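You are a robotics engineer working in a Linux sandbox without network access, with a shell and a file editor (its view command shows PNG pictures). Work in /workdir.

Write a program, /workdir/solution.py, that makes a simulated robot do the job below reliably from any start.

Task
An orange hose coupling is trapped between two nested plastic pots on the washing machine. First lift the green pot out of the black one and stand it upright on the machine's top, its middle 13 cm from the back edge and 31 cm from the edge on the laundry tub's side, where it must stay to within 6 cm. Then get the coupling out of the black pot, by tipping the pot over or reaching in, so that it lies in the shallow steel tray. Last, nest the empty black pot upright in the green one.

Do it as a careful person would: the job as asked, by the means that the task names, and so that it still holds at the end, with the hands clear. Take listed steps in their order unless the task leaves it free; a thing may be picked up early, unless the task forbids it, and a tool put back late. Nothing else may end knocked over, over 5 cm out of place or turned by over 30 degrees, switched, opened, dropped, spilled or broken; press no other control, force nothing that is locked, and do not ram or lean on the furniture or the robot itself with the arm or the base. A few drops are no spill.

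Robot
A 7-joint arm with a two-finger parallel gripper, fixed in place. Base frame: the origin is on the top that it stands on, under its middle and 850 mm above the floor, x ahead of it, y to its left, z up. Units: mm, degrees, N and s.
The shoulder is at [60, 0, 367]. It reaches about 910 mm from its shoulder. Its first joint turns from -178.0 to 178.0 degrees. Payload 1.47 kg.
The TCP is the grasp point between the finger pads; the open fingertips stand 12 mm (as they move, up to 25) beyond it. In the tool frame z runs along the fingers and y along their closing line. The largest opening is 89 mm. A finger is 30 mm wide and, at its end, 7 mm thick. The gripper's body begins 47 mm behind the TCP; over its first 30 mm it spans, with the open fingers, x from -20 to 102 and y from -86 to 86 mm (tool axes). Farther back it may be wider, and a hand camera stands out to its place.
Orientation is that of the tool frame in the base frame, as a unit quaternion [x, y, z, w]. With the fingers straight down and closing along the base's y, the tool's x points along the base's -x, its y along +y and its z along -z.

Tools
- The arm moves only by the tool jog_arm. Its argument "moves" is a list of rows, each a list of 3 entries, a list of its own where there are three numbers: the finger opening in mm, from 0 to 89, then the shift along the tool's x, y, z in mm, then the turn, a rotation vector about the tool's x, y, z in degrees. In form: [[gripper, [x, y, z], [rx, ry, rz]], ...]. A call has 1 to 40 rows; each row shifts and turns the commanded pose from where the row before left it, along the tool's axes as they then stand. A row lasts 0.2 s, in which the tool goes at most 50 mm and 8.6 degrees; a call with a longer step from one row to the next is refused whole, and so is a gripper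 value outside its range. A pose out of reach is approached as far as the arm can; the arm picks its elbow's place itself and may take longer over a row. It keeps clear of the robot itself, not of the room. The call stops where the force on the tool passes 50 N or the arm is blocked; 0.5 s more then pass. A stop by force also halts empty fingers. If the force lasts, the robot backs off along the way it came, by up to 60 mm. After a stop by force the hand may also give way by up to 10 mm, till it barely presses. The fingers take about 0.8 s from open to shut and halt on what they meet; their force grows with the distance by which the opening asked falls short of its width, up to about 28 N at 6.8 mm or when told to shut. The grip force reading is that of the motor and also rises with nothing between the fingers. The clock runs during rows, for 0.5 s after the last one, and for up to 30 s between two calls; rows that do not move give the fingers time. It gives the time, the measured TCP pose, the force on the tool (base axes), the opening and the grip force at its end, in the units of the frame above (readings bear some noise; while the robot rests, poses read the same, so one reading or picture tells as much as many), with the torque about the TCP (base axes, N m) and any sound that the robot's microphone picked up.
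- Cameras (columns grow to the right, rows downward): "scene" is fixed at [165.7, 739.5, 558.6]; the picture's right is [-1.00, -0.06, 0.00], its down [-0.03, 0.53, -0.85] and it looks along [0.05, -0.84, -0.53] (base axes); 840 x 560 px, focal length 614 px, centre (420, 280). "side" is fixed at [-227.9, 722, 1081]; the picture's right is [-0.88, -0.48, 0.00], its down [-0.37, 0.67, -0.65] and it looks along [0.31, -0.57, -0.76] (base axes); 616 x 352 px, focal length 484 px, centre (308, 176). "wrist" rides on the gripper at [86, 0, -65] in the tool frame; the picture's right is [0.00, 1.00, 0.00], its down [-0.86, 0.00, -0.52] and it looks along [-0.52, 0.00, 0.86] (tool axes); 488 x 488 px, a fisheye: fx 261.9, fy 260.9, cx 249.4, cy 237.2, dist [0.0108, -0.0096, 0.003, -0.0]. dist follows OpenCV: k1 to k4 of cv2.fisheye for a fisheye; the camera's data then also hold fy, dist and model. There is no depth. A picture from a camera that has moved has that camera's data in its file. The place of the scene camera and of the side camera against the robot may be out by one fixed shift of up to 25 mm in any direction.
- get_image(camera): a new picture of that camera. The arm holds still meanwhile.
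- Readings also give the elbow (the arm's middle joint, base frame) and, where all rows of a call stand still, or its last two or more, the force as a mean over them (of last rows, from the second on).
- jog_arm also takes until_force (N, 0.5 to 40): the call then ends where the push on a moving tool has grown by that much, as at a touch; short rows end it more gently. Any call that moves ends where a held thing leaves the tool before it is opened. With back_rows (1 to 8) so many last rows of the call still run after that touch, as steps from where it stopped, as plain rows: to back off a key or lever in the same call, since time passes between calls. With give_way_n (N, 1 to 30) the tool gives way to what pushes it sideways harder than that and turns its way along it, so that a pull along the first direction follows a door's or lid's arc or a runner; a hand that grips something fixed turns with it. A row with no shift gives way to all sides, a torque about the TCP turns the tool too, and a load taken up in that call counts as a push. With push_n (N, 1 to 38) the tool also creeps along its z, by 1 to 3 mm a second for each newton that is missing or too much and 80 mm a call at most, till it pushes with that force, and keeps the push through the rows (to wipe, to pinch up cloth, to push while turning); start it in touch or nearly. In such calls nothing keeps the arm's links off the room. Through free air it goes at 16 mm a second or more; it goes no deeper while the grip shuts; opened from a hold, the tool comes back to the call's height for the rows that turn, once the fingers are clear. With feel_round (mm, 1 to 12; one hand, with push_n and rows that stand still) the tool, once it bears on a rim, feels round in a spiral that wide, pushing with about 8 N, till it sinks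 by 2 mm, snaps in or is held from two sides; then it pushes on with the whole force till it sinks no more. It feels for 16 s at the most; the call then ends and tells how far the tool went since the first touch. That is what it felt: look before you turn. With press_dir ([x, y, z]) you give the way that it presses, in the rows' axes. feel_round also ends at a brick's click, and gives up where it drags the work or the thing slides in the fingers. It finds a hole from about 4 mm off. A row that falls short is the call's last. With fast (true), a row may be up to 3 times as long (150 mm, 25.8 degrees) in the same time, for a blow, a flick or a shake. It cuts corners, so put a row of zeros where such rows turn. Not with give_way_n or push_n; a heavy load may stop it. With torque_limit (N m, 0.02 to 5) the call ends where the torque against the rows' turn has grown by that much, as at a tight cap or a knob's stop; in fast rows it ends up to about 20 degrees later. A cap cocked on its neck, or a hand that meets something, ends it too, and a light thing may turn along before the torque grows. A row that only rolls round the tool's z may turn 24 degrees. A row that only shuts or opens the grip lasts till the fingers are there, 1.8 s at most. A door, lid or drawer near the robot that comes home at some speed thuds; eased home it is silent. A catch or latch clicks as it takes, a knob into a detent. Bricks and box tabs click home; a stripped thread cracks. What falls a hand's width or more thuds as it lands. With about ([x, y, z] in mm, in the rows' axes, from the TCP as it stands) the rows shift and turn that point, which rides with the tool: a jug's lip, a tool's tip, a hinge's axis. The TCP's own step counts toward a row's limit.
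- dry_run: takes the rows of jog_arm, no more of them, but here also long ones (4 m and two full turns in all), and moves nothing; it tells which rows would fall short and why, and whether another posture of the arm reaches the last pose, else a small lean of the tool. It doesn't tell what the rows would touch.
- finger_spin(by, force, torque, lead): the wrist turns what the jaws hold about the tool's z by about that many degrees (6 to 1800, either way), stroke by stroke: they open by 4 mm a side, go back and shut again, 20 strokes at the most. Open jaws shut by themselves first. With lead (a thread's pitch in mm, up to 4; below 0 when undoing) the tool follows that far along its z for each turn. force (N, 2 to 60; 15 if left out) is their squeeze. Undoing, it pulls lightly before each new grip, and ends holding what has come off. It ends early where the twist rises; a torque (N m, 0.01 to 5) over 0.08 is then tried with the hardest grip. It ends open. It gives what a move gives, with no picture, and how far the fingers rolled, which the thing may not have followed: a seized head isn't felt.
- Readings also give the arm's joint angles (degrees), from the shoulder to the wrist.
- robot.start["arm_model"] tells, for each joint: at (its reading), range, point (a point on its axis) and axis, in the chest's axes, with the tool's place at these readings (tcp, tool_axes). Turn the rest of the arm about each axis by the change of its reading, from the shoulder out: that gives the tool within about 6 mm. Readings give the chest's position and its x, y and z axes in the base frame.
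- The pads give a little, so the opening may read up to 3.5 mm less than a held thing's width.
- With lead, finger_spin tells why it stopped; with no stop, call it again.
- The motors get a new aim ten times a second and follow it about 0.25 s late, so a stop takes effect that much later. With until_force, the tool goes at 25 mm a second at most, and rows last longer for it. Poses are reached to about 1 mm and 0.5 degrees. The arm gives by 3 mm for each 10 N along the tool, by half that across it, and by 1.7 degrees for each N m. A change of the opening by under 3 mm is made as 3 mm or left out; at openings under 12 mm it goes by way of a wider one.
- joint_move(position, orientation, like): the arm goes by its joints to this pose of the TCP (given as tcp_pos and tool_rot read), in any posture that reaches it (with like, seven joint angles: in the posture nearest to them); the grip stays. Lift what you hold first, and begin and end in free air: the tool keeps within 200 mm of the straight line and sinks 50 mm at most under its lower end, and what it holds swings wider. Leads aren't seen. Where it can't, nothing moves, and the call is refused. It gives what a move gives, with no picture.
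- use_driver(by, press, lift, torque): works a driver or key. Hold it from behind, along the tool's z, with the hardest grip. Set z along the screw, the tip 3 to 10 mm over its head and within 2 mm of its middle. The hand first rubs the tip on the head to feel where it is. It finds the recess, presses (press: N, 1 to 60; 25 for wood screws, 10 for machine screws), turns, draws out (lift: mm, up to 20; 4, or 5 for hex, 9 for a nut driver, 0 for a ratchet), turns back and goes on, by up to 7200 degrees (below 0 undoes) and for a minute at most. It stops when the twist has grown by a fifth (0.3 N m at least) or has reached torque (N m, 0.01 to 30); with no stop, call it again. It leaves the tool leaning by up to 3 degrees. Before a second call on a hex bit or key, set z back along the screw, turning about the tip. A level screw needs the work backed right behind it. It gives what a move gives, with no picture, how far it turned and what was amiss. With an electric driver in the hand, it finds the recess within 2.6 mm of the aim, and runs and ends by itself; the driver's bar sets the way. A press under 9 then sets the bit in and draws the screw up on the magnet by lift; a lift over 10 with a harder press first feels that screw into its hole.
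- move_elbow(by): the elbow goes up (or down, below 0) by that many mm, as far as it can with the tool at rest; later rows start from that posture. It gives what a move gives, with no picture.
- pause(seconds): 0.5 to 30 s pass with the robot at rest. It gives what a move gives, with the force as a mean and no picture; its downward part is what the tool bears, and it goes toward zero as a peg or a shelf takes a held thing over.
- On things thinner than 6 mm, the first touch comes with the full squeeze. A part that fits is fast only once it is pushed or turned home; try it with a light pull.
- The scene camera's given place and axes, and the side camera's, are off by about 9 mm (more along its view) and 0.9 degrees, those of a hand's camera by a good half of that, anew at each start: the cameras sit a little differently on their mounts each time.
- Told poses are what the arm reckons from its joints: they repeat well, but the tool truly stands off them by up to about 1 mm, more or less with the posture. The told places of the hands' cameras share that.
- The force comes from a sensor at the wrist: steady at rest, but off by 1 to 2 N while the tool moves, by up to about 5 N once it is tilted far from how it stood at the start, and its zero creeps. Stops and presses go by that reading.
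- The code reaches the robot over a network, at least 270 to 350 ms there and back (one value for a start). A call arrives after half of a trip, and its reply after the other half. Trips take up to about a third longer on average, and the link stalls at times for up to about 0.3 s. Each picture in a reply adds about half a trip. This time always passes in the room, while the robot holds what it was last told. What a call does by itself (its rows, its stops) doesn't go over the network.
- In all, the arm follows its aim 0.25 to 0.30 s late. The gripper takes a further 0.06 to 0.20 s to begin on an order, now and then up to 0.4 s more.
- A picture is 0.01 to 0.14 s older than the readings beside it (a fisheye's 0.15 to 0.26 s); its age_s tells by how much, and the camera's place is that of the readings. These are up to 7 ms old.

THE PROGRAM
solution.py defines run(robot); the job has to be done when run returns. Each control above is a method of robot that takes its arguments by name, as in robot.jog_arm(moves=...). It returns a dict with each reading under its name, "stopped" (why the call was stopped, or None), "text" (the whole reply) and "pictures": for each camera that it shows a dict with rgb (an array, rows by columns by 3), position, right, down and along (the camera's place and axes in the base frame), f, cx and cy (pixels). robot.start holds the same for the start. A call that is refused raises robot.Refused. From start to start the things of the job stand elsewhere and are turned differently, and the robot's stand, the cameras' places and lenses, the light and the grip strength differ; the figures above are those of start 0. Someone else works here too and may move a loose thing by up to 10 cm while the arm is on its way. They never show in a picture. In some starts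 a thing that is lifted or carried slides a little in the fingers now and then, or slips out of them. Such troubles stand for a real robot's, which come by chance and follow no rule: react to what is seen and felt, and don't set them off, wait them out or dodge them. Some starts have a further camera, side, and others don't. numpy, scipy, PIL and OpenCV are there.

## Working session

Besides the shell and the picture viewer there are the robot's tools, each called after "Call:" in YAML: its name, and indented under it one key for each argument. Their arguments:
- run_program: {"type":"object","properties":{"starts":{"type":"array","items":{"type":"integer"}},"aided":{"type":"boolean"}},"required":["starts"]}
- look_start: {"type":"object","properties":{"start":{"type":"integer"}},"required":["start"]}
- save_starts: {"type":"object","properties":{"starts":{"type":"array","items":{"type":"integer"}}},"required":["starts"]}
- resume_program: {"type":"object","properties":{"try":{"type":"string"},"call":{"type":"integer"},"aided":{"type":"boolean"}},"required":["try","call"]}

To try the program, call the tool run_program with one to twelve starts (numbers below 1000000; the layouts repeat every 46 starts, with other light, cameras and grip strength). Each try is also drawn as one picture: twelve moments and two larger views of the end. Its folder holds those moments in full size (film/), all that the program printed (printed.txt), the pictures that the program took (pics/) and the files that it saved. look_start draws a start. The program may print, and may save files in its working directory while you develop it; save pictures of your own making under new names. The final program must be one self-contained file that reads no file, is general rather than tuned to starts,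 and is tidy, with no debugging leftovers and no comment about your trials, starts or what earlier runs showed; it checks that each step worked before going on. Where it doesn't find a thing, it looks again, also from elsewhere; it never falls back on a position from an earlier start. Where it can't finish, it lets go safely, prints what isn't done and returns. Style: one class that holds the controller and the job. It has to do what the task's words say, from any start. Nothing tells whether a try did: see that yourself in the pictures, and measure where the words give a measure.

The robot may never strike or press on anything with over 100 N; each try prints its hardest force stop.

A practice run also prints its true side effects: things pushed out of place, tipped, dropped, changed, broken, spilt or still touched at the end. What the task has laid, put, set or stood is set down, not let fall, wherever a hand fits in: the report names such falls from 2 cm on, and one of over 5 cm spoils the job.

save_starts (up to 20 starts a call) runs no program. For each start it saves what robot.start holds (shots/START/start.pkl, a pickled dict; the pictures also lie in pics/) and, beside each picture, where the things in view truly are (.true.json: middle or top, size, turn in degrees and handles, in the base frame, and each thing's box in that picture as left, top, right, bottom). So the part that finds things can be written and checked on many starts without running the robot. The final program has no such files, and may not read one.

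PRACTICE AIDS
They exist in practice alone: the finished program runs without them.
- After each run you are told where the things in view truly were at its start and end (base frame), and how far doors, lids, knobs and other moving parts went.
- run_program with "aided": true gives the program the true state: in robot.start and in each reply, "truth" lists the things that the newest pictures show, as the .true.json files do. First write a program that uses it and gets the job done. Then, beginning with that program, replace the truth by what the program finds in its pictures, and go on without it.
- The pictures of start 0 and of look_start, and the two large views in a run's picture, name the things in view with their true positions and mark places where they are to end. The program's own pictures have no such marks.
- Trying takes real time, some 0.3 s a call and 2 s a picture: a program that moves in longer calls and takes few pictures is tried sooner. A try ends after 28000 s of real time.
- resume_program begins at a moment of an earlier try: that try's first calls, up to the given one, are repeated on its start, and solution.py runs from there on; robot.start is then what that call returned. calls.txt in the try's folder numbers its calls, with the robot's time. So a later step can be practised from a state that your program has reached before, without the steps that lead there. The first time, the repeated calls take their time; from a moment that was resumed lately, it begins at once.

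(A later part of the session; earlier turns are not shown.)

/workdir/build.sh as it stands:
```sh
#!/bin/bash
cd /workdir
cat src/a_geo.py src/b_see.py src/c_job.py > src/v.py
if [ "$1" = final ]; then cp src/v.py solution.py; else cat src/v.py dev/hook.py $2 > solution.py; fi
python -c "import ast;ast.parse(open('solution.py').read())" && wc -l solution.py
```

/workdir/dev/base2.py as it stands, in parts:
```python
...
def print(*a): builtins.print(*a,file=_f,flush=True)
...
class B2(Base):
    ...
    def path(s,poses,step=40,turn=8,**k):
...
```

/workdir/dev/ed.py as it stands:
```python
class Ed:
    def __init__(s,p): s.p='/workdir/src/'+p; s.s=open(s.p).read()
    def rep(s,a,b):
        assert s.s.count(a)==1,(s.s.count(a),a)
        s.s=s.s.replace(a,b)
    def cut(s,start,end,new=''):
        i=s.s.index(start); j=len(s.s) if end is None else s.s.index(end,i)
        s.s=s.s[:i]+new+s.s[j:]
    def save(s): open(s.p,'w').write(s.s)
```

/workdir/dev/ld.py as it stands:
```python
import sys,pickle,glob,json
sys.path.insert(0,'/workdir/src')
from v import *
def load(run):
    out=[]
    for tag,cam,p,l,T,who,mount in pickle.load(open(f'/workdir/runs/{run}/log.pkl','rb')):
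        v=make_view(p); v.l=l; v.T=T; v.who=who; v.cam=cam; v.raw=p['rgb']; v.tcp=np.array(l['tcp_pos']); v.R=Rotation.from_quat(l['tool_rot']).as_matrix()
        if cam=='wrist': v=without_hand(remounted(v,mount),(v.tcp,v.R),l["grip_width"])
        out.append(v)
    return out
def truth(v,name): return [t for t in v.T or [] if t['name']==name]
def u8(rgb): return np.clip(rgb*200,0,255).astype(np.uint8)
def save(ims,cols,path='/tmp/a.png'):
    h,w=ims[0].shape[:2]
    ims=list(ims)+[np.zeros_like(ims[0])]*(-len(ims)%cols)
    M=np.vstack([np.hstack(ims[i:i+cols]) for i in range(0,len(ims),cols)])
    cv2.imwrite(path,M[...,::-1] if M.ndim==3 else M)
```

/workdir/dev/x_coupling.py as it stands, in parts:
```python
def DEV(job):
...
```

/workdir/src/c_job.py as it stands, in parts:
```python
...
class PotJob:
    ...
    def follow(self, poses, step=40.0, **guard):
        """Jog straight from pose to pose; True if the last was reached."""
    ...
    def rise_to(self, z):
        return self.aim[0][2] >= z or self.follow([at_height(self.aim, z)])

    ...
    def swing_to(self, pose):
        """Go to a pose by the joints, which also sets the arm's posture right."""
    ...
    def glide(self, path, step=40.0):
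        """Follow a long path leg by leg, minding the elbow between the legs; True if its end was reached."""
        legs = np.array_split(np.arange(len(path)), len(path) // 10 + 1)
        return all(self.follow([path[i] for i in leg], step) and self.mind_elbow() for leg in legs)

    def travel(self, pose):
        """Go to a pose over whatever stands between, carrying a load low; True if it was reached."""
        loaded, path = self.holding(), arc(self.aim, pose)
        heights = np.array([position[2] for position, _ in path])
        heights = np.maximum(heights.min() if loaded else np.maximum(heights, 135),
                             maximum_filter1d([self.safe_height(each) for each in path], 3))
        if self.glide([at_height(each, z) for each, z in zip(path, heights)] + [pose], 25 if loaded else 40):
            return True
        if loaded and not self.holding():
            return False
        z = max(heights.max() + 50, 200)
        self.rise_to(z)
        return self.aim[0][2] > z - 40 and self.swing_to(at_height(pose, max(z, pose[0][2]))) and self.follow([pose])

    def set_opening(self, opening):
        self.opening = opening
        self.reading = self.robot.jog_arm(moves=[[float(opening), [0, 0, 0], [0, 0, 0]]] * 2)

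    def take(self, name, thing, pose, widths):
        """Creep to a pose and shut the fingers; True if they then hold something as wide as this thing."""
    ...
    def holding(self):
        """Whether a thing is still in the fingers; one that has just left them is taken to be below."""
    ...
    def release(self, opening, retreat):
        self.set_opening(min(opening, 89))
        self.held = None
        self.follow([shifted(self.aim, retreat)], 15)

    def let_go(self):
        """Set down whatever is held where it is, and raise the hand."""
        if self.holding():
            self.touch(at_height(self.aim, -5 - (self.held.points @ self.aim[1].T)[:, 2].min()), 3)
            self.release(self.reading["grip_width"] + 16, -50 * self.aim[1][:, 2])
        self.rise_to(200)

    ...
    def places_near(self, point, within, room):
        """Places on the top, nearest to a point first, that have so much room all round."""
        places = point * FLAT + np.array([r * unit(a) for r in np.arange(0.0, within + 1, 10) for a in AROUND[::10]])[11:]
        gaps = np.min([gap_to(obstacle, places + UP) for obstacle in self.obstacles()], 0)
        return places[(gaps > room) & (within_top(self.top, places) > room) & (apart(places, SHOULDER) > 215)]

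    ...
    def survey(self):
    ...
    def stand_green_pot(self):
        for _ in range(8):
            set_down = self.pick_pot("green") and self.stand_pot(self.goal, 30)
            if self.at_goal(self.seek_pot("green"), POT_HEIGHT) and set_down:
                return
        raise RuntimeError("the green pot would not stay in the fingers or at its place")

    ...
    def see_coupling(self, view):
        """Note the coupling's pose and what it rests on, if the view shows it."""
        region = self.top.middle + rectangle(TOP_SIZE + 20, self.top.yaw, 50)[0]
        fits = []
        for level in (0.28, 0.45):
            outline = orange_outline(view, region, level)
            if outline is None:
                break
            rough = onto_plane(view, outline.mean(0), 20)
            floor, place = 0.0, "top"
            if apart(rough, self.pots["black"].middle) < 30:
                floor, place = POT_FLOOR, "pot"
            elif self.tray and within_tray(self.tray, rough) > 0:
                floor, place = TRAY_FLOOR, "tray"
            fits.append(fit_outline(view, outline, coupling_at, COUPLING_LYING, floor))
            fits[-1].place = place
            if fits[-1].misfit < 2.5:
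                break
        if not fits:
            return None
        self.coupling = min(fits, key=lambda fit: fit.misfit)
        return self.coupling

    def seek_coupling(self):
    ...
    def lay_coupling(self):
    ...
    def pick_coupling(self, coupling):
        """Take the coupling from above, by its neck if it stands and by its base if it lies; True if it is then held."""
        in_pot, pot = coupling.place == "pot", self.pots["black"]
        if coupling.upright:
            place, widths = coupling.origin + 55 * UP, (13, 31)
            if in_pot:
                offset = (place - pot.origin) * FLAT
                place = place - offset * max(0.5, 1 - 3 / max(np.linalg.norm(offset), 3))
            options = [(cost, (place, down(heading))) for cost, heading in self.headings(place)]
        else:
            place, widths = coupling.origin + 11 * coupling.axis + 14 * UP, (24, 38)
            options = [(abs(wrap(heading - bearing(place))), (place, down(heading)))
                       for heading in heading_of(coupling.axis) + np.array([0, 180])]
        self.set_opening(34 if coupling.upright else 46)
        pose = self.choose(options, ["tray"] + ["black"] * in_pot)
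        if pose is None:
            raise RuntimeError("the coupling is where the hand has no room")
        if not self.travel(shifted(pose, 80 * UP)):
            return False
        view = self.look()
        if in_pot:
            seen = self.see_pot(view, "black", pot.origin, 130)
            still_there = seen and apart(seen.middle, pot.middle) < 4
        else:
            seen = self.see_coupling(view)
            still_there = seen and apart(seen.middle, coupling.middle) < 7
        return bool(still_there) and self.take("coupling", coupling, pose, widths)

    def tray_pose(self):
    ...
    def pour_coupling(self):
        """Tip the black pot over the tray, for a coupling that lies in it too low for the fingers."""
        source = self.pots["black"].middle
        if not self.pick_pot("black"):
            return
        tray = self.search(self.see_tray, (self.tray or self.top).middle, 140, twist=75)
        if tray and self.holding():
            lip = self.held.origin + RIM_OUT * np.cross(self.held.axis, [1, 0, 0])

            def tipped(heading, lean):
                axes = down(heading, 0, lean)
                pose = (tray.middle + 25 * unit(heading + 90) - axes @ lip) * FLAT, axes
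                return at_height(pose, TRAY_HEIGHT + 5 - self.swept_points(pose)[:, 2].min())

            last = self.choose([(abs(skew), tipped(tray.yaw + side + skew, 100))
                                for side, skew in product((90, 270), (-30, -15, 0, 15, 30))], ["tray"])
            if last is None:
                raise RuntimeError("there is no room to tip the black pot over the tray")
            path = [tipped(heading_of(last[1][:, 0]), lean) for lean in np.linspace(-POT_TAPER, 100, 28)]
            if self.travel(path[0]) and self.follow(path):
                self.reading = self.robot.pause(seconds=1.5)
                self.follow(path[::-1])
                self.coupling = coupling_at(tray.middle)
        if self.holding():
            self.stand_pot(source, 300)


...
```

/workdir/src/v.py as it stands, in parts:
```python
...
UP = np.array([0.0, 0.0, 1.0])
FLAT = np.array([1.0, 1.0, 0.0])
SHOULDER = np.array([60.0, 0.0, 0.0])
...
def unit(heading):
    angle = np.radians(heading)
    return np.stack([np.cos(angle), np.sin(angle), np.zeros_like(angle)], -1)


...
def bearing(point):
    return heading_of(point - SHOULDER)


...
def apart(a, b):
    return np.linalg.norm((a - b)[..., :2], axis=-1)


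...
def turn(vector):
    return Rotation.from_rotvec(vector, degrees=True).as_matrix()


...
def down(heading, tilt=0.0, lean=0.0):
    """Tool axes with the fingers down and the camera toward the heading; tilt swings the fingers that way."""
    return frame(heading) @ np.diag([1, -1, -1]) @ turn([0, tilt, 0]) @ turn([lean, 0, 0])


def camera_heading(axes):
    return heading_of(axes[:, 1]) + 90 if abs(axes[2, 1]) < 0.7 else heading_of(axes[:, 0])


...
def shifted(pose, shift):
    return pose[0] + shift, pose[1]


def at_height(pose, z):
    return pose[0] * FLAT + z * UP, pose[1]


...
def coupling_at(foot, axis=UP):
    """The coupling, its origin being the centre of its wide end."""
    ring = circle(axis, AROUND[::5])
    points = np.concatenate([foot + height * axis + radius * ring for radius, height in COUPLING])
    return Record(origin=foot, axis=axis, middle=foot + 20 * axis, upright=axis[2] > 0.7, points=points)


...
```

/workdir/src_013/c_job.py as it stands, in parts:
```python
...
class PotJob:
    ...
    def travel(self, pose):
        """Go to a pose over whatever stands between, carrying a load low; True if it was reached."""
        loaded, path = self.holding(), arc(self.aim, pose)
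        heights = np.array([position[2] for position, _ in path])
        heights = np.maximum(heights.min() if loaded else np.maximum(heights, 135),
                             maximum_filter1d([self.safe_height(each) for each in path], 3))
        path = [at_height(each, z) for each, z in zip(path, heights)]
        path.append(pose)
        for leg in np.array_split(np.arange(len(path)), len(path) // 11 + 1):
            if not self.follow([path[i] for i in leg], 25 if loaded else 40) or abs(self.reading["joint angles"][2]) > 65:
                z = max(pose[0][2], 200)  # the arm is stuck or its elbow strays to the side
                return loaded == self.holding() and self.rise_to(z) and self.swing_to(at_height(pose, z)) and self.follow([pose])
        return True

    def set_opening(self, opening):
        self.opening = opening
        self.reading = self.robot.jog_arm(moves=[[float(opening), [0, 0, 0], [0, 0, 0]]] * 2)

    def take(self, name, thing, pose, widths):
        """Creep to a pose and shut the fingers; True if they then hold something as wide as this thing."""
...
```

```bash
cd /workdir && cat > dev/f.sh <<'EOF'
#!/bin/bash
# f.sh run pattern nlines
awk -v p="$2" '$0~p{f=1} f' runs/$1/out.txt | grep -v 'see_pot None\| travel<look_down\|glide<travel<look_down\|set_opening<pick' | sed 's/<stand_green_pot//; s/<lay_coupling//; s/<DEV//; s/mind_elbow<<genexpr><//; s/<genexpr><glide<//; s/stopped in row/STOP/; s/the force on the tool changed.*/touch/; s/<search<seek_coupling//' | cut -c1-${4:-150} | head -${3:-30}
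EOF
chmod +x dev/f.sh; head -9 runs/016_start19/out.txt | cut -c1-120; for s in 3 8 ; do echo == $s; dev/f.sh 016_start$s '# mode' 34; done; echo == 15;  dev/f.sh 016_start15 '# mode' 8;  echo == 14;  dev/f.sh 016_start14 '# mode' 22
```

```text
5 jog <genexpr><glide<leave_start<survey [309,65,440] F[0,0,0] w88.8 [-73,-75,37,129,40,116,51] 
6 mov mind_elbow<<genexpr><glide<leave_start [310,64,440] F[0,0,0] w88.8 [-73,-75,37,129,40,116,51] 
10 jog <genexpr><glide<leave_start<survey [260,156,425] F[0,-1,0] w88.8 [-66,-89,34,130,46,128,-17] 
11 mov mind_elbow<<genexpr><glide<leave_start [260,156,425] F[0,-1,0] w88.8 [-66,-89,34,130,46,128,-17] 
15 jog <genexpr><glide<leave_start<survey [180,219,411] F[0,-1,0] w88.8 [-62,-102,27,130,48,144,-87] 
16 mov mind_elbow<<genexpr><glide<leave_start [180,219,411] F[0,0,0] w88.8 [-62,-102,27,130,48,144,-87] 
21 joi swing_to<leave_start<survey<DEV [179,219,410] F[0,0,0] w88.8 [60,-46,1,141,1,85,-1] 
22 jog set_opening<leave_start<survey<DEV [180,219,410] F[0,0,0] w88.8 [59,-46,1,141,1,85,-1] 
23 jog <genexpr><glide<travel<survey [180,219,410] F[0,0,0] w88.8 [59,-46,1,141,1,85,-1] 
== 3
  # mode 0
132 jog DEV [190,226,133] F[1,-1,0] w26.4 [102,-32,-74,176,-153,20,114] 
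133 jog set_opening<release [190,226,133] F[0,-1,0] w50.0 [102,-32,-74,176,-153,20,114] 
134 jog release [190,226,133] F[0,-1,0] w50.0 [102,-32,-74,176,-153,20,114] 
PIC11 look_down_on [(plas,[307,-71,41],0),(hose,[240,247,29],0),(part,[327,101,11],0),(plas,[228,248,41],0)]
  # see_pot black [226.7,247.9,82.3]
  # see_coupling pot [238.8,248.0,28.5] up=True 0.6
PIC12 look_down_on [(plas,[307,-71,41],0),(hose,[240,247,29],0),(part,[327,101,11],0),(plas,[228,248,41],0)]
  # see_pot black [227.4,248.0,82.5]
  # see_coupling pot [244.1,254.9,19.6] up=False 2.2
156 jog travel<pick_pot [183,278,141] F[0,-1,1] w36.0 [120,-9,-52,159,-34,34,42] 
PIC13 pick_pot<pour_coupling [(plas,[307,-71,41],0),(hose,[240,247,29],0),(part,[327,101,11],0),(plas,[228,248,41],0)]
  # see_pot black [226.1,247.4,81.6]
161 jog touch<take<pick_pot<pour_coupling [192,272,87] F[1,0,0] w36.0 [117,10,-47,160,-13,16,27] 
163 jog set_opening<take<pick_pot<pour_coupling [192,272,87] F[1,-1,0] w8.4 [117,10,-47,161,-13,16,27] 
164 jog take<pick_pot<pour_coupling [192,272,102] F[1,0,0] w8.4 [120,4,-52,161,-22,20,32] 
169 jog rise_to<travel<look_down_on<search [303,153,203] F[1,-1,0] w8.4 [86,-44,-56,163,-52,55,-4] 
172 joi swing_to<travel<look_down_on<search [334,19,201] F[1,-1,0] w8.4 [5,-28,-1,166,0,42,-91] 
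PIC14 look_down_on<search<pour_coupling [(plas,[307,-71,41],0),(hose,[374,28,73],11),(part,[327,101,11],0),(plas,[366,22,86],11)]
179 jog travel<pour_coupling [313,85,112] F[0,0,0] w8.4 [47,-9,-28,177,16,1,-133] 
186 jog pour_coupling [312,84,134] F[1,0,-1] w8.4 [32,65,0,89,-15,125,-97] 
188 pau pour_coupling [312,84,134] F[1,0,-1] w8.4 [32,65,0,89,-15,125,-97] 
194 jog pour_coupling [312,85,113] F[0,0,0] w8.4 [42,-9,-21,177,26,2,-139] 
197 jog travel<set_pot_down [290,154,129] F[0,-1,0] w8.4 [16,-14,27,176,16,6,-82] 
200 jog travel<set_pot_down [242,228,113] F[1,-1,0] w8.4 [36,-4,15,167,-37,14,9] 
202 jog travel<set_pot_down [191,272,118] F[1,-1,0] w8.4 [43,-1,24,160,-25,25,34] 
PIC15 see_held_pot<set_pot_down<stand_pot<pour_coupling [(plas,[307,-71,41],0),(hose,[350,158,19],89),(part,[346,127,11],0),(plas,[227,247,71],0)]
207 jog set_pot_down<stand_pot<pour_coupling [192,273,117] F[1,-1,0] w8.4 [43,-1,24,160,-25,25,35] 
211 jog touch<set_pot_down<stand_pot<pour_coupling [192,273,87] F[0,0,1] w8.4 [43,8,21,158,-41,21,47] STOP 15: touch
212 jog set_opening<release<set_pot_down<stand_pot [192,273,86] F[1,-1,0] w29.6 [43,8,21,158,-41,21,47] 
214 jog release<set_pot_down<stand_pot<pour_coupling [182,280,145] F[0,-1,0] w29.6 [46,-7,26,160,-14,31,28] 
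PIC16 look_down_on [(plas,[307,-71,41],0),(hose,[350,158,19],89),(part,[346,127,11],0),(plas,[228,248,41],0)]
  # see_coupling tray [350.9,158.2,16.6] up=False 0.4
PIC17 look_down_on [(plas,[307,-71,41],0),(hose,[350,158,19],89),(part,[346,127,11],0),(plas,[228,248,41],0)]
== 8
  # mode 0
122 jog DEV [201,275,137] F[0,0,0] w24.8 [74,0,-11,181,0,-30,0] 
124 jog set_opening<release [201,275,137] F[0,0,1] w50.4 [74,0,-11,181,0,-30,0] 
125 jog release [202,276,142] F[0,0,1] w50.4 [74,-3,-11,181,2,-27,-1] 
PIC11 look_down_on [(plas,[312,-138,41],0),(hose,[218,263,29],0),(part,[334,147,11],0),(plas,[220,259,41],0)]
  # see_pot black [220.4,259.2,81.4]
  # see_coupling pot [217.9,262.5,28.5] up=True 0.3
PIC12 look_down_on [(plas,[312,-138,41],0),(hose,[218,263,29],0),(part,[334,147,11],0),(plas,[220,259,41],0)]
  # see_pot black [220.7,258.8,81.7]
  # see_coupling pot [218.2,262.6,28.5] up=True 0.3
143 jog travel<pick_coupling [220,261,140] F[0,0,0] w34.5 [50,-7,9,162,4,26,-3] 
PIC13 pick_coupling [(plas,[312,-138,41],0),(hose,[218,263,29],0),(part,[334,147,11],0),(plas,[220,259,41],0)]
  # see_pot black [220.7,259.3,81.1]
149 jog touch<take<pick_coupling [220,261,60] F[0,0,0] w34.5 [52,13,5,161,-6,6,4] 
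150 jog set_opening<take<pick_coupling [219,260,60] F[0,0,0] w26.5 [52,13,5,161,-6,6,4] 
152 jog take<pick_coupling [219,260,75] F[0,0,0] w26.5 [50,9,7,162,-4,10,2] 
PIC14 look_down_on<search<put_in_tray [(plas,[312,-138,41],0),(hose,[200,264,29],0),(part,[334,147,11],0),(plas,[211,263,41],0)]
PIC15 look_down_on [(plas,[312,-138,41],0),(hose,[200,264,29],0),(part,[334,147,11],0),(plas,[211,263,41],0)]
  # see_pot black [211.2,262.7,81.5]
  # see_coupling pot [198.7,264.5,28.5] up=True 0.6
PIC16 look_down_on [(plas,[312,-138,41],0),(hose,[200,264,29],0),(part,[334,147,11],0),(plas,[211,263,41],0)]
  # see_pot black [211.2,262.7,81.6]
  # see_coupling pot [201.7,265.0,28.5] up=True 2.3
174 jog travel<pick_coupling [168,257,145] F[0,0,0] w34.0 [51,-14,19,167,10,26,19] 
176 jog travel<pick_coupling [208,263,140] F[0,0,0] w34.0 [48,-8,13,163,5,25,-3] 
PIC17 pick_coupling [(plas,[312,-138,41],0),(hose,[200,264,29],0),(part,[334,147,11],0),(plas,[211,263,41],0)]
  # see_pot black [211.6,262.8,81.4]
182 jog touch<take<pick_coupling [208,264,60] F[0,0,0] w34.0 [51,13,6,161,-13,6,10] 
184 jog set_opening<take<pick_coupling [208,263,60] F[0,0,0] w25.3 [51,13,6,161,-13,6,10] 
185 jog take<pick_coupling [208,263,75] F[0,0,0] w25.3 [48,9,10,162,-10,9,7] 
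PIC18 look_down_on<search<put_in_tray [(plas,[312,-138,41],0),(hose,[279,205,83],0),(part,[334,147,11],0),(plas,[214,262,41],0)]
201 jog travel<put_in_tray [326,185,94] F[0,1,-2] w23.9 [30,41,11,109,-14,85,135] 
PIC19 put_in_tray [(plas,[312,-138,41],0),(hose,[310,167,74],53),(part,[334,147,11],0),(plas,[214,262,41],0)]
203 jog put_in_tray [328,186,82] F[0,1,-1] w23.9 [31,43,11,108,-14,84,135] 
== 15
  # mode 1
125 jog travel [293,18,158] F[0,0,0] w26.0 [-7,-36,22,181,25,28,-14] 
126 jog rise_to<travel [292,17,209] F[0,0,1] w26.0 [-9,-51,19,178,20,46,-13] 
128 jog set_opening<release [292,17,209] F[0,0,1] w49.7 [-9,-52,19,178,20,47,-13] 
130 jog release [292,17,258] F[0,0,0] w49.7 [-11,-58,16,172,17,59,-13] 
PIC11 look_down_on [(plas,[170,-259,41],0),(part,[274,-160,11],0),(plas,[259,49,36],80)]
  # see_coupling None
142 jog travel<search [295,62,280] F[0,0,0] w49.7 [-4,-48,18,162,15,65,41] 
== 14
  # mode 1
124 jog travel [295,140,159] F[0,0,0] w25.2 [48,-27,-34,177,-70,14,64] 
127 jog travel [286,49,85] F[0,0,0] w25.2 [77,-1,-50,178,-136,38,176] 
129 jog set_opening<release [287,50,85] F[0,0,0] w50.4 [77,-1,-50,178,-136,38,176] 
130 jog release [286,50,103] F[0,0,0] w50.4 [56,-13,-36,181,-132,38,161] 
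133 jog rise_to<travel<look_down_on<search [287,50,119] F[0,0,0] w50.4 [13,-18,12,181,-129,26,164] 
PIC11 look_down_on [(plas,[340,-107,41],0),(hose,[302,44,14],106),(part,[394,97,11],0),(plas,[266,239,41],0)]
  # see_coupling top [299.5,45.4,13.6] up=False 0.7
139 jog rise_to<travel<look_down_on<search [287,50,119] F[0,0,0] w50.4 [13,-18,12,181,-129,26,164] 
PIC12 look_down_on [(plas,[340,-107,41],0),(hose,[302,44,14],106),(part,[394,97,11],0),(plas,[266,239,41],0)]
  # see_coupling top [299.7,45.6,13.6] up=False 0.7
145 jog travel<pick_coupling [287,50,119] F[0,0,0] w46.4 [13,-17,12,181,-129,26,164] 
146 jog rise_to<travel<pick_coupling [287,50,119] F[0,0,0] w46.4 [13,-17,12,181,-129,26,164] 
148 jog rise_to<travel<look_down_on<search [287,50,119] F[0,0,0] w46.4 [13,-17,12,181,-129,26,164] 
PIC13 look_down_on [(plas,[340,-107,41],0),(hose,[302,44,14],106),(part,[394,97,11],0),(plas,[266,239,41],0)]
  # see_pot black [264.0,241.8,80.0]
  # see_coupling top [299.7,45.6,13.6] up=False 0.7
154 jog travel<pick_coupling [287,50,119] F[0,0,0] w46.4 [13,-17,12,181,-129,26,164] 
155 jog rise_to<travel<pick_coupling [287,50,119] F[0,0,0] w46.4 [13,-17,12,181,-129,26,164] 
157 jog rise_to<travel<look_down_on<search [287,50,119] F[0,0,0] w46.4 [13,-17,12,181,-129,26,164] 
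PIC14 look_down_on [(plas,[340,-107,41],0),(hose,[302,44,14],106),(part,[394,97,11],0),(plas,[266,239,41],0)]
  # see_pot black [264.1,241.3,80.6]
```

```bash
cd /workdir && grep -A5 '^152 jog take' runs/016_start8/out.txt | cut -c1-200; grep -A14 '^203 jog put_in' runs/016_start8/out.txt | cut -c1-200; python - <<'EOF'
import sys; sys.path.insert(0,'dev')
from ld import *
A=load('016_start8'); B=load('016_start3')
save([u8(v.rgb)[:330] for v in (A[19],A[-1],B[11],B[12],B[14],B[15])],3)
EOF
```

```text
152 jog take<pick_coupling<lay_coupling<DEV [219,260,75] F[0,0,0] w26.5 [50,9,7,162,-4,10,2] 
154 jog <genexpr><glide<travel<look_down_on [230,254,158] F[0,0,0] w0.0 [45,-11,12,162,5,30,8] stopped in row 8: the held thing left the tool; the commande
PIC14 look_down_on<search<put_in_tray<lay_coupling [(plas,[312,-138,41],0),(hose,[200,264,29],0),(part,[334,147,11],0),(plas,[211,263,41],0)]
160 jog <genexpr><glide<travel<look_down_on [158,220,150] F[0,0,0] w0.0 [52,-25,19,174,16,30,29] 
PIC15 look_down_on<search<seek_coupling<lay_coupling [(plas,[312,-138,41],0),(hose,[200,264,29],0),(part,[334,147,11],0),(plas,[211,263,41],0)]
  # see_pot black [211.2,262.7,81.5]
203 jog put_in_tray<lay_coupling<DEV [328,186,82] F[0,1,-1] w23.9 [31,43,11,108,-14,84,135] 
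206 jog touch<put_in_tray<lay_coupling<DEV [328,186,62] F[0,0,-1] w23.9 [31,46,10,107,-15,82,136] stopped in row 11: the force on the tool changed by as much 
  # down [-0.1 -0.3  8. ] [22. 31. 54.]
208 jog set_opening<release<put_in_tray<lay_coupling [327,186,62] F[0,0,-1] w32.0 [31,46,10,107,-15,82,136] 
210 jog release<put_in_tray<lay_coupling<DEV [343,205,110] F[-1,0,-1] w32.0 [32,42,11,103,-13,90,134] 
212 jog <genexpr><glide<travel<look_down_on [286,185,135] F[0,0,-1] w32.0 [32,4,19,149,-27,50,114] 
215 jog <genexpr><glide<travel<look_down_on [234,160,150] F[0,0,1] w32.0 [45,-26,-4,176,-3,30,42] 
PIC20 look_down_on<search<seek_coupling<lay_coupling [(plas,[312,-138,41],0),(hose,[314,157,30],31),(part,[334,147,11],0),(plas,[214,262,41],0)]
  # see_pot black [214.3,262.7,80.8]
  # see_coupling tray [314.1,157.0,16.6] up=False 2.3
  # mount [3.1,6.1,8.8,-0.2,-0.1,-0.6] top ('[216.0,-28.0,0.0]', -135.0) cpu 53
```

View /tmp/a.png

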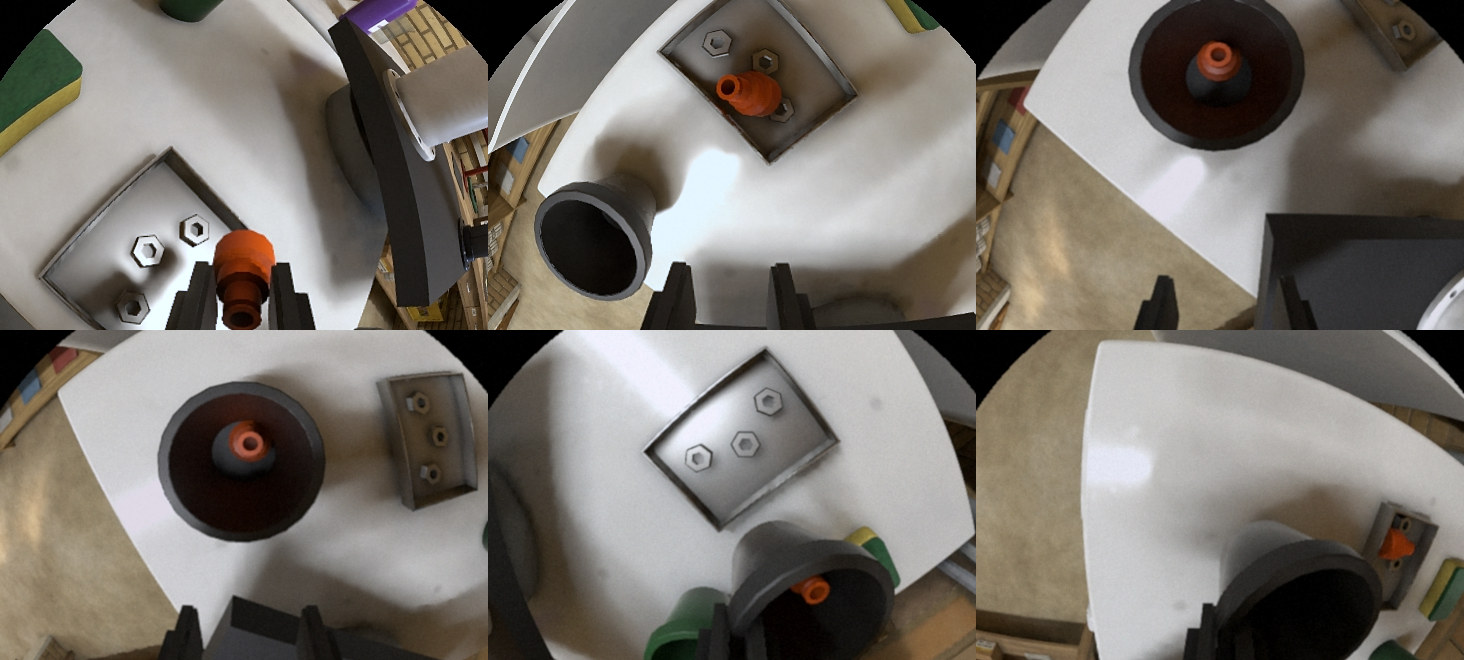

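```bash
cd /workdir && grep -h '# down' runs/01[136]_*/out.txt | awk '{printf "%s | ", $0}' | sed 's/  # down//g' | cut -c1-1800; echo; grep -h 'see_coupling' runs/01[136]_*/out.txt | awk '{print $3,$5,$6}' | sort | uniq -c | awk '{printf "%s; ", $0}' | tr -s ' '
python - <<'EOF'
import sys; sys.path.insert(0,'dev')
from ed import Ed
e=Ed('c_job.py')
e.cut('''        if self.glide([at_height(each, z)''','''    def set_opening''','''        path = [at_height(each, z) for each, z in zip(path, heights)]
        if self.rise_to(heights[0]) and self.glide(path[1:] + [pose], 25 if loaded else 40):
            return True
        if loaded and not self.holding():
            return False
        z = max(heights.max() + 50, 200)
        if not self.rise_to(z):  # the arm is folded too tightly: go outward, with the fingers down
            position, axes = self.aim
            outward = max(0, 260 - apart(position, SHOULDER)) * unit(bearing(position))
            self.follow([at_height((position + outward, down(camera_heading(axes))), z)])
        return self.aim[0][2] > z - 40 and self.swing_to(at_height(pose, max(z, pose[0][2]))) and self.follow([pose])

''')
e.rep('''        return self.aim[0][2] >= z or self.follow([at_height(self.aim, z)])''','''        return self.aim[0][2] > z - 2 or self.follow([at_height(self.aim, z)], 25)''')
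e.rep('''            if fits[-1].misfit < 2.5:''','''            if fits[-1].misfit < 1.0:''')
e.rep('''        return bool(still_there) and self.take("coupling", coupling, pose, widths)
''','''        across = pose[1][:, 1]  # shutting fingers bring the coupling to their middle
        centred = coupling_at(coupling.origin + across * (across @ (pose[0] - coupling.middle)), coupling.axis)
        return bool(still_there) and self.take("coupling", centred, pose, widths)
''')
e.rep('''                self.follow(path[::-1])
''','''                self.follow([shifted(each, 40 * UP) for each in path[::-2]])
''')
e.save()
EOF
cat > dev/x_coupling.py <<'EOF'


def DEV(job):
    k = int(abs(job.robot.start["tcp_pos"][0] * 10))
    job.survey()
    job.stand_green_pot()
    c = job.seek_coupling()
    assert job.pick_coupling(c)
    pot = job.pots["black"]
    mode = k % 2
    job.say("mode", mode)
    if mode == 0:   # drop it tilted in the pot
        axes = down(bearing(pot.middle) + [70, -70][k // 2 % 2], 0, 0) @ turn([0, -25, 0])
        axes = turn(unit(bearing(pot.middle) + 90) * 40) @ down(bearing(pot.middle) + [70, -70][k // 2 % 2])
        pose = (pot.middle * FLAT + 112 * UP - (axes @ (job.held.origin + 20 * job.held.axis)) * FLAT, axes)
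        job.follow([at_height(job.aim, 140), shifted(pose, 20 * UP), pose], 15)
    else:           # drop it tilted on the top
        place = job.places_near(SHOULDER + 260 * unit(bearing(pot.middle) - 35), 200, 45)[0]
        axes = turn(unit(bearing(place) + 90 + (k % 5 - 2) * 30) * 42) @ down(bearing(place) + (k % 3 - 1) * 60)
        job.travel((place + 75 * UP, axes))
    job.release(50, -50 * job.aim[1][:, 2])
    try:
        job.lay_coupling()
    except RuntimeError as e:
        print(e); job.let_go()
EOF
./build.sh dev dev/x_coupling.py
```

```text
 [0.  0.3 1.4] [ -8. -25.  49.] |  [ 1.4 -0.1 -0.5] [ -8. -25.  50.] |  [ 0.2 -0.9 -1.1] [ -5. -25.  48.] |  [-0.9  0.3  0.1] [ -5. -26.  48.] |  [-0.9  0.1  2.1] [ -9. -27.  47.] |  [-0.1  0.2  0.5] [-10. -26.  48.] |  [ 0.8  0.6 -1.2] [ -7. -26.  49.] |  [-0.4  1.3  0.6] [ -8. -27.  48.] |  [-1.6  0.2 -1.3] [ -2. -26.  49.] |  [-1.1  0.4 -0.4] [ -6. -28.  50.] |  [-1.5  0.6 -0.8] [ -8. -21.  47.] |  [-0.6  0.8 -0.6] [26. 27. 49.] |  [ 1.   0.1 -0.8] [ -4. -24.  49.] |  [-0.6 -0.5 -2.6] [  4. -26.  55.] |  [-0.1 -0.7  1.8] [  5. -23.  48.] |  [-0.6 -1.1 -1.9] [19. 26. 48.] |  [-0.5 -0.  -0.7] [ -9. -21.  48.] |  [ 0.3 -0.1 -1.1] [24. 28. 49.] |  [-0.2 -0.9 -0.3] [ -2. -25.  49.] |  [-0.4  0.5 -1.4] [ -2. -26.  49.] |  [-0.1  0.5 -0.6] [ -2. -26.  49.] |  [ 0.9  0.4 -1. ] [ -4. -24.  49.] |  [ 0.7  0.3 -0.5] [21. 27. 48.] |  [-0.9  0.8 13.5] [-2. 19. 34.] |  [-0.1 -0.3  8. ] [22. 31. 54.] | 

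 7 None ; 2 pot stands=True 0.3; 4 pot stands=True 0.4; 4 pot stands=True 0.5; 2 pot stands=True 0.6; 1 pot stands=True 0.7; 3 pot stands=True 0.8; 4 pot stands=True 0.9; 1 pot stands=True 1.0; 2 pot stands=True 1.2; 1 pot up=False 2.2; 6 pot up=True 0.3; 7 pot up=True 0.4; 3 pot up=True 0.5; 5 pot up=True 0.6; 2 pot up=True 0.7; 1 pot up=True 0.9; 1 pot up=True 2.3; 1 top up=False 0.4; 12 top up=False 0.7; 1 top up=False 0.8; 1 top up=True 0.2; 1 top up=True 0.6; 2 tray stands=False 0.3; 7 tray stands=False 0.4; 8 tray stands=False 0.5; 6 tray stands=False 0.6; 4 tray stands=False 0.7; 2 tray stands=False 0.8; 1 tray stands=False 0.9; 1 tray up=False 0.2; 7 tray up=False 0.3; 6 tray up=False 0.4; 6 tray up=False 0.5; 1 tray up=False 0.6; 6 tray up=False 0.7; 1 tray up=False 0.8; 1 tray up=False 2.3; 1301 solution.py
```

Call:
run_program:
  starts: [3,8,13,14,15,22]
  aided: true

```text
start 3: the program ran to its end; ended at 230 s after 89 calls; force stops 0; side effects: none; picture: runs/017_start3/film.png
truly, at the start (base frame, mm): plastic pot middle [200.0, 242.0, 93.0], turned -135.0 degrees; washing machine top top [216.0, 39.0, 0.0], turned -135.0 degrees; parts tray middle [327.0, 101.0, 11.0], turned -135.0 degrees; plastic pot middle [200.0, 243.0, 41.0], turned -135.0 degrees; hand towel middle [245.0, -236.0, 447.0], its own corners [[330.0, -160.0, 334.0], [159.0, -301.0, 339.0], [174.0, -317.0, 332.0], [331.0, -166.0, 338.0]], 6% lying open; sponge middle [441.0, -12.0, 16.0]; hex nut middle [297.0, 85.0, 8.0], turned -95.0 degrees; hex nut middle [332.0, 98.0, 8.0], turned -115.0 degrees; hex nut middle [345.0, 133.0, 8.0], turned -135.0 degrees
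truly, at the end (base frame, mm): plastic pot middle [305.0, -71.0, 41.0], turned 147.0 degrees; washing machine top top [216.0, 39.0, 0.0], turned -135.0 degrees; hose coupling middle [324.0, 63.0, 25.0], turned 67.0 degrees; parts tray middle [327.0, 101.0, 11.0], turned -135.0 degrees; plastic pot middle [225.0, 247.0, 41.0], turned -131.0 degrees; hex nut middle [297.0, 85.0, 8.0], turned -95.0 degrees; hex nut middle [332.0, 98.0, 8.0], turned -115.0 degrees; sponge middle [441.0, -12.0, 16.0]; hex nut middle [345.0, 133.0, 8.0], turned -135.0 degrees; hand towel middle [245.0, -236.0, 447.0], its own corners [[323.0, -151.0, 334.0], [160.0, -301.0, 339.0], [174.0, -317.0, 332.0], [330.0, -165.0, 338.0]], 6% lying open; washing machine soap drawer middle [207.0, 310.0, -80.0], slid to 0.0 (shut 0.0, open 200.0); washing machine program dial middle [15.0, 247.0, -73.0], turned to 0.0 degrees (shut 0.0, open 315.0)
truly, parts that move: washing machine soap drawer slides from 0 (shut) to 200 (open) mm: 0 at the start, 0 to 0 on the way, 0 at the end; washing machine program dial turns from 0 (shut) to 315 (open) degrees: 0 at the start, 0 to 0 on the way, 0 at the end; washing machine power button slides from 0 (shut) to 2 (open) mm: -0 at the start, -0 to -0 on the way, -0 at the end; washing machine start button slides from 0 (shut) to 2 (open) mm: -0 at the start, -0 to -0 on the way, -0 at the end

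start 8: the program ran to its end; ended at 187 s after 74 calls; force stops 0; side effects: none; picture: runs/017_start8/film.png
truly, at the start (base frame, mm): plastic pot middle [206.0, 288.0, 93.0], turned -135.0 degrees; washing machine top top [216.0, -32.0, 0.0], turned -135.0 degrees; parts tray middle [334.0, 147.0, 11.0], turned -135.0 degrees; plastic pot middle [206.0, 289.0, 41.0], turned -135.0 degrees; tap spout middle [795.0, 308.0, 280.0], turned to 0.0 degrees (shut 0.0, open 60.0); hex nut middle [351.0, 179.0, 8.0], turned -135.0 degrees; hex nut middle [338.0, 144.0, 8.0], turned -115.0 degrees; hex nut middle [303.0, 131.0, 8.0], turned -95.0 degrees
truly, at the end (base frame, mm): plastic pot middle [311.0, -142.0, 41.0], turned 136.0 degrees; washing machine top top [216.0, -32.0, 0.0], turned -135.0 degrees; hose coupling middle [331.0, 123.0, 23.0], turned -17.0 degrees; parts tray middle [336.0, 145.0, 11.0], turned -135.0 degrees; plastic pot middle [190.0, 295.0, 41.0], turned -148.0 degrees; hex nut middle [305.0, 129.0, 8.0], turned -94.0 degrees; hex nut middle [340.0, 143.0, 8.0], turned -115.0 degrees; hex nut middle [353.0, 177.0, 8.0], turned -135.0 degrees; washing machine soap drawer middle [207.0, 239.0, -80.0], slid to 0.0 (shut 0.0, open 200.0); sponge middle [447.0, 34.0, 16.0]; washing machine program dial middle [15.0, 176.0, -73.0], turned to 0.0 degrees (shut 0.0, open 315.0); washing machine power button middle [-89.0, 61.0, -89.0], slid to -0.0 (shut 0.0, open 2.0)
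truly, parts that move: tap spout turns from 0 (shut) to 60 (open) degrees: 0 at the start, 0 to 0 on the way, 0 at the end; washing machine soap drawer slides from 0 (shut) to 200 (open) mm: 0 at the start, 0 to 0 on the way, 0 at the end; washing machine program dial turns from 0 (shut) to 315 (open) degrees: 0 at the start, 0 to 0 on the way, 0 at the end; washing machine power button slides from 0 (shut) to 2 (open) mm: -0 at the start, -0 to -0 on the way, -0 at the end; cold tap turns from 0 (shut) to 85 (open) degrees: 0 at the start, 0 to 0 on the way, 0 at the end

start 13: the program ran to its end; ended at 184 s after 74 calls; force stops 0; side effects: none; picture: runs/017_start13/film.png
truly, at the start (base frame, mm): plastic pot middle [198.0, 297.0, 93.0], turned -135.0 degrees; washing machine top top [180.0, 4.0, 0.0], turned -135.0 degrees; parts tray middle [325.0, 156.0, 11.0], turned -135.0 degrees; plastic pot middle [198.0, 297.0, 41.0], turned -135.0 degrees; hex nut middle [343.0, 187.0, 8.0], turned -135.0 degrees; hex nut middle [329.0, 153.0, 8.0], turned -115.0 degrees; hex nut middle [295.0, 139.0, 8.0], turned -95.0 degrees; tap spout middle [759.0, 344.0, 280.0], turned to 0.0 degrees (shut 0.0, open 60.0); sponge middle [438.0, 43.0, 16.0]
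truly, at the end (base frame, mm): plastic pot middle [281.0, -107.0, 41.0], turned 134.0 degrees; washing machine top top [180.0, 4.0, 0.0], turned -135.0 degrees; hose coupling middle [314.0, 182.0, 17.0], turned -13.0 degrees; parts tray middle [325.0, 156.0, 11.0], turned -135.0 degrees; plastic pot middle [217.0, 301.0, 41.0], turned -121.0 degrees; hex nut middle [295.0, 139.0, 8.0], turned -95.0 degrees; hex nut middle [329.0, 153.0, 8.0], turned -115.0 degrees; hex nut middle [343.0, 187.0, 8.0], turned -135.0 degrees; washing machine soap drawer middle [172.0, 275.0, -80.0], slid to 0.0 (shut 0.0, open 200.0); sponge middle [438.0, 43.0, 16.0]; washing machine program dial middle [-21.0, 212.0, -73.0], turned to 0.0 degrees (shut 0.0, open 315.0); washing machine power button middle [-125.0, 96.0, -89.0], slid to -0.0 (shut 0.0, open 2.0)
truly, parts that move: tap spout turns from 0 (shut) to 60 (open) degrees: 0 at the start, 0 to 0 on the way, 0 at the end; washing machine soap drawer slides from 0 (shut) to 200 (open) mm: 0 at the start, 0 to 0 on the way, 0 at the end; washing machine program dial turns from 0 (shut) to 315 (open) degrees: 0 at the start, 0 to 0 on the way, 0 at the end; washing machine power button slides from 0 (shut) to 2 (open) mm: -0 at the start, -0 to -0 on the way, -0 at the end; cold tap turns from 0 (shut) to 85 (open) degrees: 0 at the start, 0 to 0 on the way, 0 at the end

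start 14: the program ran to its end; ended at 147 s after 60 calls; force stops 0; side effects: none; picture: runs/017_start14/film.png
truly, at the start (base frame, mm): plastic pot middle [267.0, 238.0, 93.0], turned -135.0 degrees; washing machine top top [251.0, 4.0, 0.0], turned -135.0 degrees; parts tray middle [394.0, 97.0, 11.0], turned -135.0 degrees; plastic pot middle [267.0, 238.0, 41.0], turned -135.0 degrees; hand towel middle [280.0, -271.0, 447.0], its own corners [[359.0, -188.0, 332.0], [195.0, -338.0, 339.0], [210.0, -353.0, 332.0], [367.0, -198.0, 339.0]], 6% lying open; hex nut middle [363.0, 81.0, 8.0], turned -95.0 degrees; sponge middle [507.0, -16.0, 16.0]; hex nut middle [398.0, 94.0, 8.0], turned -115.0 degrees
truly, at the end (base frame, mm): plastic pot middle [340.0, -108.0, 41.0], turned 159.0 degrees; washing machine top top [251.0, 4.0, 0.0], turned -135.0 degrees; hose coupling middle [221.0, -57.0, 14.0], turned -130.0 degrees; parts tray middle [394.0, 97.0, 11.0], turned -135.0 degrees; plastic pot middle [265.0, 239.0, 41.0], turned -135.0 degrees; hex nut middle [363.0, 81.0, 8.0], turned -95.0 degrees; hex nut middle [398.0, 94.0, 8.0], turned -115.0 degrees; hex nut middle [412.0, 129.0, 8.0], turned -135.0 degrees; washing machine soap drawer middle [242.0, 275.0, -80.0], slid to 0.0 (shut 0.0, open 200.0); washing machine program dial middle [50.0, 212.0, -73.0], turned to 0.0 degrees (shut 0.0, open 315.0); sponge middle [507.0, -16.0, 16.0]
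truly, parts that move: washing machine soap drawer slides from 0 (shut) to 200 (open) mm: 0 at the start, 0 to 0 on the way, 0 at the end; washing machine program dial turns from 0 (shut) to 315 (open) degrees: 0 at the start, 0 to 0 on the way, 0 at the end
the coupling is where the hand has no room

start 15: the program ran to its end; ended at 208 s after 86 calls; force stops 0; side effects: none; picture: runs/017_start15/film.png
truly, at the start (base frame, mm): plastic pot middle [284.0, 30.0, 93.0], turned 180.0 degrees; washing machine top top [180.0, -125.0, 0.0], turned 180.0 degrees; parts tray middle [274.0, -160.0, 11.0], turned 180.0 degrees; plastic pot middle [284.0, 30.0, 41.0], turned 180.0 degrees
truly, at the end (base frame, mm): plastic pot middle [170.0, -258.0, 41.0], turned 105.0 degrees; washing machine top top [180.0, -125.0, 0.0], turned 180.0 degrees; hose coupling middle [296.0, -170.0, 20.0], turned 7.0 degrees; parts tray middle [274.0, -160.0, 11.0], turned 180.0 degrees; plastic pot middle [284.0, 31.0, 41.0], turned -180.0 degrees; hex nut middle [241.0, -150.0, 8.0], turned -140.0 degrees; hex nut middle [275.0, -165.0, 8.0], turned -160.0 degrees; hex nut middle [310.0, -150.0, 8.0], turned 180.0 degrees; sponge middle [274.0, -320.0, 16.0]; washing machine soap drawer middle [366.0, 73.0, -80.0], slid to 0.0 (shut 0.0, open 200.0); hand towel middle [6.0, -340.0, 447.0], its own corners [[121.0, -334.0, 334.0], [-100.0, -325.0, 339.0], [-101.0, -346.0, 332.0], [117.0, -350.0, 338.0]], 6% lying open; washing machine program dial middle [185.0, 164.0, -73.0], turned to 0.0 degrees (shut 0.0, open 315.0)
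truly, parts that move: washing machine soap drawer slides from 0 (shut) to 200 (open) mm: 0 at the start, 0 to 0 on the way, 0 at the end; washing machine program dial turns from 0 (shut) to 315 (open) degrees: 0 at the start, 0 to 0 on the way, 0 at the end

start 22: the program ran to its end; ended at 144 s after 59 calls; force stops 0; side effects: none; picture: runs/017_start22/film.png
truly, at the start (base frame, mm): plastic pot middle [197.0, 239.0, 93.0], turned -135.0 degrees; washing machine top top [180.0, 4.0, 0.0], turned -135.0 degrees; parts tray middle [324.0, 98.0, 11.0], turned -135.0 degrees; plastic pot middle [197.0, 239.0, 41.0], turned -135.0 degrees
truly, at the end (base frame, mm): plastic pot middle [271.0, -106.0, 41.0], turned 140.0 degrees; washing machine top top [180.0, 4.0, 0.0], turned -135.0 degrees; hose coupling middle [190.0, 64.0, 14.0], turned -7.0 degrees; parts tray middle [324.0, 98.0, 11.0], turned -135.0 degrees; plastic pot middle [196.0, 239.0, 41.0], turned -135.0 degrees; washing machine soap drawer middle [172.0, 275.0, -80.0], slid to 0.0 (shut 0.0, open 200.0); hex nut middle [293.0, 81.0, 8.0], turned -95.0 degrees; washing machine program dial middle [-21.0, 212.0, -73.0], turned to 0.0 degrees (shut 0.0, open 315.0); hex nut middle [342.0, 129.0, 8.0], turned -135.0 degrees; hex nut middle [328.0, 95.0, 8.0], turned -115.0 degrees; sponge middle [437.0, -15.0, 16.0]
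truly, parts that move: washing machine soap drawer slides from 0 (shut) to 200 (open) mm: 0 at the start, 0 to 0 on the way, 0 at the end; washing machine program dial turns from 0 (shut) to 315 (open) degrees: 0 at the start, 0 to 0 on the way, 0 at the end
the coupling is where the hand has no room
```

```bash
cd /workdir && for s in 3 15; do echo == $s; dev/f.sh 017_start$s '# mode' 80 170 | grep 'PIC\|#\|STOP\|take\|joi' | sed 's/(plas[^)]*),\?//g' | head -24; done;  for s in 14 22; do echo == $s; dev/f.sh 017_start$s '# mode' 12 170| sed 's/(plas[^)]*),\?//g' ; done; python - <<'EOF'
import sys; sys.path.insert(0,'dev')
from ld import *
save([u8(load(f'017_start{s}')[-1].rgb)[:330] for s in (3,8,13,14,15,22)],3)
EOF
```

```text
== 3
  # mode 0
PIC11 look_down_on [(hose,[230,248,20],106),(part,[327,101,11],0),]
  # see_pot black [223.5,247.5,81.5]
  # see_coupling pot [230.7,248.8,19.6] up=False 0.6
PIC12 look_down_on [(hose,[230,248,20],106),(part,[327,101,11],0),]
  # see_pot black [223.4,247.6,81.9]
  # see_coupling pot [229.8,248.5,19.6] up=False 0.8
PIC13 pick_pot<pour_coupling [(hose,[230,248,20],106),(part,[327,101,11],0),]
  # see_pot black [222.2,247.6,81.6]
162 jog touch<take<pick_pot<pour_coupling [189,271,84] F[1,-1,0] w36.0 [9,14,53,157,-56,27,58] 
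164 jog set_opening<take<pick_pot<pour_coupling [189,271,84] F[1,-1,0] w7.2 [9,14,53,157,-56,27,58] 
165 jog take<pick_pot<pour_coupling [189,270,100] F[0,0,0] w7.2 [4,8,60,159,-44,26,49] 
PIC14 look_down_on<search<pour_coupling [(hose,[370,25,67],106),(part,[327,101,11],0),]
204 joi swing_to<travel<set_pot_down<stand_pot [189,271,200] F[0,0,0] w7.2 [68,-19,2,159,-14,44,25] 
PIC15 see_held_pot<set_pot_down<stand_pot<pour_coupling [(hose,[324,63,25],65),(part,[327,101,11],0),]
214 jog touch<set_pot_down<stand_pot<pour_coupling [189,271,84] F[1,0,0] w7.2 [63,8,2,159,-36,20,44] STOP 15: touch
PIC16 look_down_on [(hose,[324,63,25],65),(part,[327,101,11],0),]
  # see_coupling tray [324.0,60.1,16.6] up=False 0.7
PIC17 look_down_on [(hose,[324,63,25],65),(part,[327,101,11],0),]
  # see_coupling tray [324.6,62.1,16.6] up=False 0.8
  # mount [0.5,-1.7,-12.4,-0.4,-0.2,0.4] top ('[212.0,40.0,0.0]', -135.0) cpu 55
== 15
  # mode 1
PIC11 look_down_on [(hose,[350,-62,14],106),(part,[274,-160,11],0),]
  # see_pot black [282.3,32.2,82.1]
  # see_coupling top [331.0,-30.6,22.5] up=True 11.6
PIC12 look_down_on [(hose,[350,-62,14],106),(part,[274,-160,11],0),]
  # see_pot black [282.3,32.2,82.2]
  # see_coupling top [348.7,-60.6,13.6] up=False 0.3
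PIC13 look_down_on [(hose,[350,-62,14],106),(part,[274,-160,11],0),]
  # see_pot black [282.5,32.4,82.4]
  # see_coupling top [349.0,-60.4,13.6] up=False 0.3
PIC14 pick_coupling [(hose,[350,-62,14],106),(part,[274,-160,11],0),]
  # see_coupling top [347.4,-60.1,13.6] up=False 0.5
168 jog touch<take<pick_coupling [338,-57,31] F[0,0,0] w46.0 [-13,20,2,163,5,-3,-3] 
170 jog set_opening<take<pick_coupling [337,-57,31] F[0,0,0] w32.0 [-13,20,2,163,5,-3,-3] 
171 jog take<pick_coupling [337,-57,46] F[0,0,0] w32.0 [-12,15,2,164,5,1,-3] 
PIC15 look_down_on<search<put_in_tray [(hose,[297,-98,99],106),(part,[274,-160,11],0),]
PIC16 put_in_tray [(hose,[294,-165,59],106),(part,[274,-160,11],0),]
198 jog touch<put_in_tray [294,-177,42] F[0,0,0] w32.0 [-39,17,0,162,-5,1,-130] STOP 10: touch
  # down [-1.1  0.4  7.7] [ 22. -20.  34.]
PIC17 look_down_on [(hose,[296,-170,20],84),(part,[274,-160,11],0),]
  # see_coupling tray [294.8,-169.5,16.6] up=False 0.7
  # mount [-0.7,1.6,2.1,0.4,0.0,-0.2] top ('[180.0,-120.0,0.0]', -180.0) cpu 54
== 14
  # mode 1
123 jog rise_to<travel [264,238,158] F[0,0,0] w25.6 [40,-10,10,160,3,30,-2] 
127 jog travel [286,50,75] F[0,0,0] w23.0 [26,19,6,149,-36,53,52] 
128 jog set_opening<release [286,50,75] F[0,0,0] w50.4 [26,19,6,149,-36,53,52] 
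130 jog release [296,82,112] F[0,0,0] w50.4 [28,15,9,145,-29,61,49] 
131 jog rise_to<travel<look_down_on<search [295,81,134] F[0,0,0] w50.0 [28,10,10,145,-27,64,46] 
PIC11 look_down_on [(hose,[221,-57,14],106),(part,[394,97,11],0),]
  # see_pot black [264.1,239.0,81.6]
  # see_coupling top [216.8,-63.6,13.6] up=False 1.0
PIC12 look_down_on [(hose,[221,-57,14],106),(part,[394,97,11],0),]
  # see_pot black [264.2,239.1,81.6]
  # see_coupling top [217.2,-62.9,13.6] up=False 0.9
== 22
  # mode 1
117 jog rise_to<travel [195,237,159] F[0,0,0] w26.4 [46,-19,18,168,11,31,-8] 
120 jog travel [234,203,159] F[0,0,0] w26.4 [25,-9,37,156,-16,49,57] 
123 jog travel [259,171,74] F[0,0,0] w24.8 [24,29,26,134,-29,64,94] 
124 jog set_opening<release [259,171,74] F[0,0,0] w49.5 [24,29,26,135,-28,64,94] 
126 jog release [270,203,111] F[0,0,0] w49.5 [25,27,28,129,-24,72,91] 
127 jog rise_to<travel<look_down_on<search [270,203,140] F[0,0,0] w49.5 [24,22,30,129,-22,75,89] 
PIC11 look_down_on [(hose,[190,64,14],106),(part,[324,98,11],0),]
  # see_pot black [196.7,238.2,82.2]
  # see_coupling top [188.3,60.5,13.6] up=False 0.3
PIC12 look_down_on [(hose,[190,64,14],106),(part,[324,98,11],0),]
  # see_pot black [196.7,238.3,82.2]
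```

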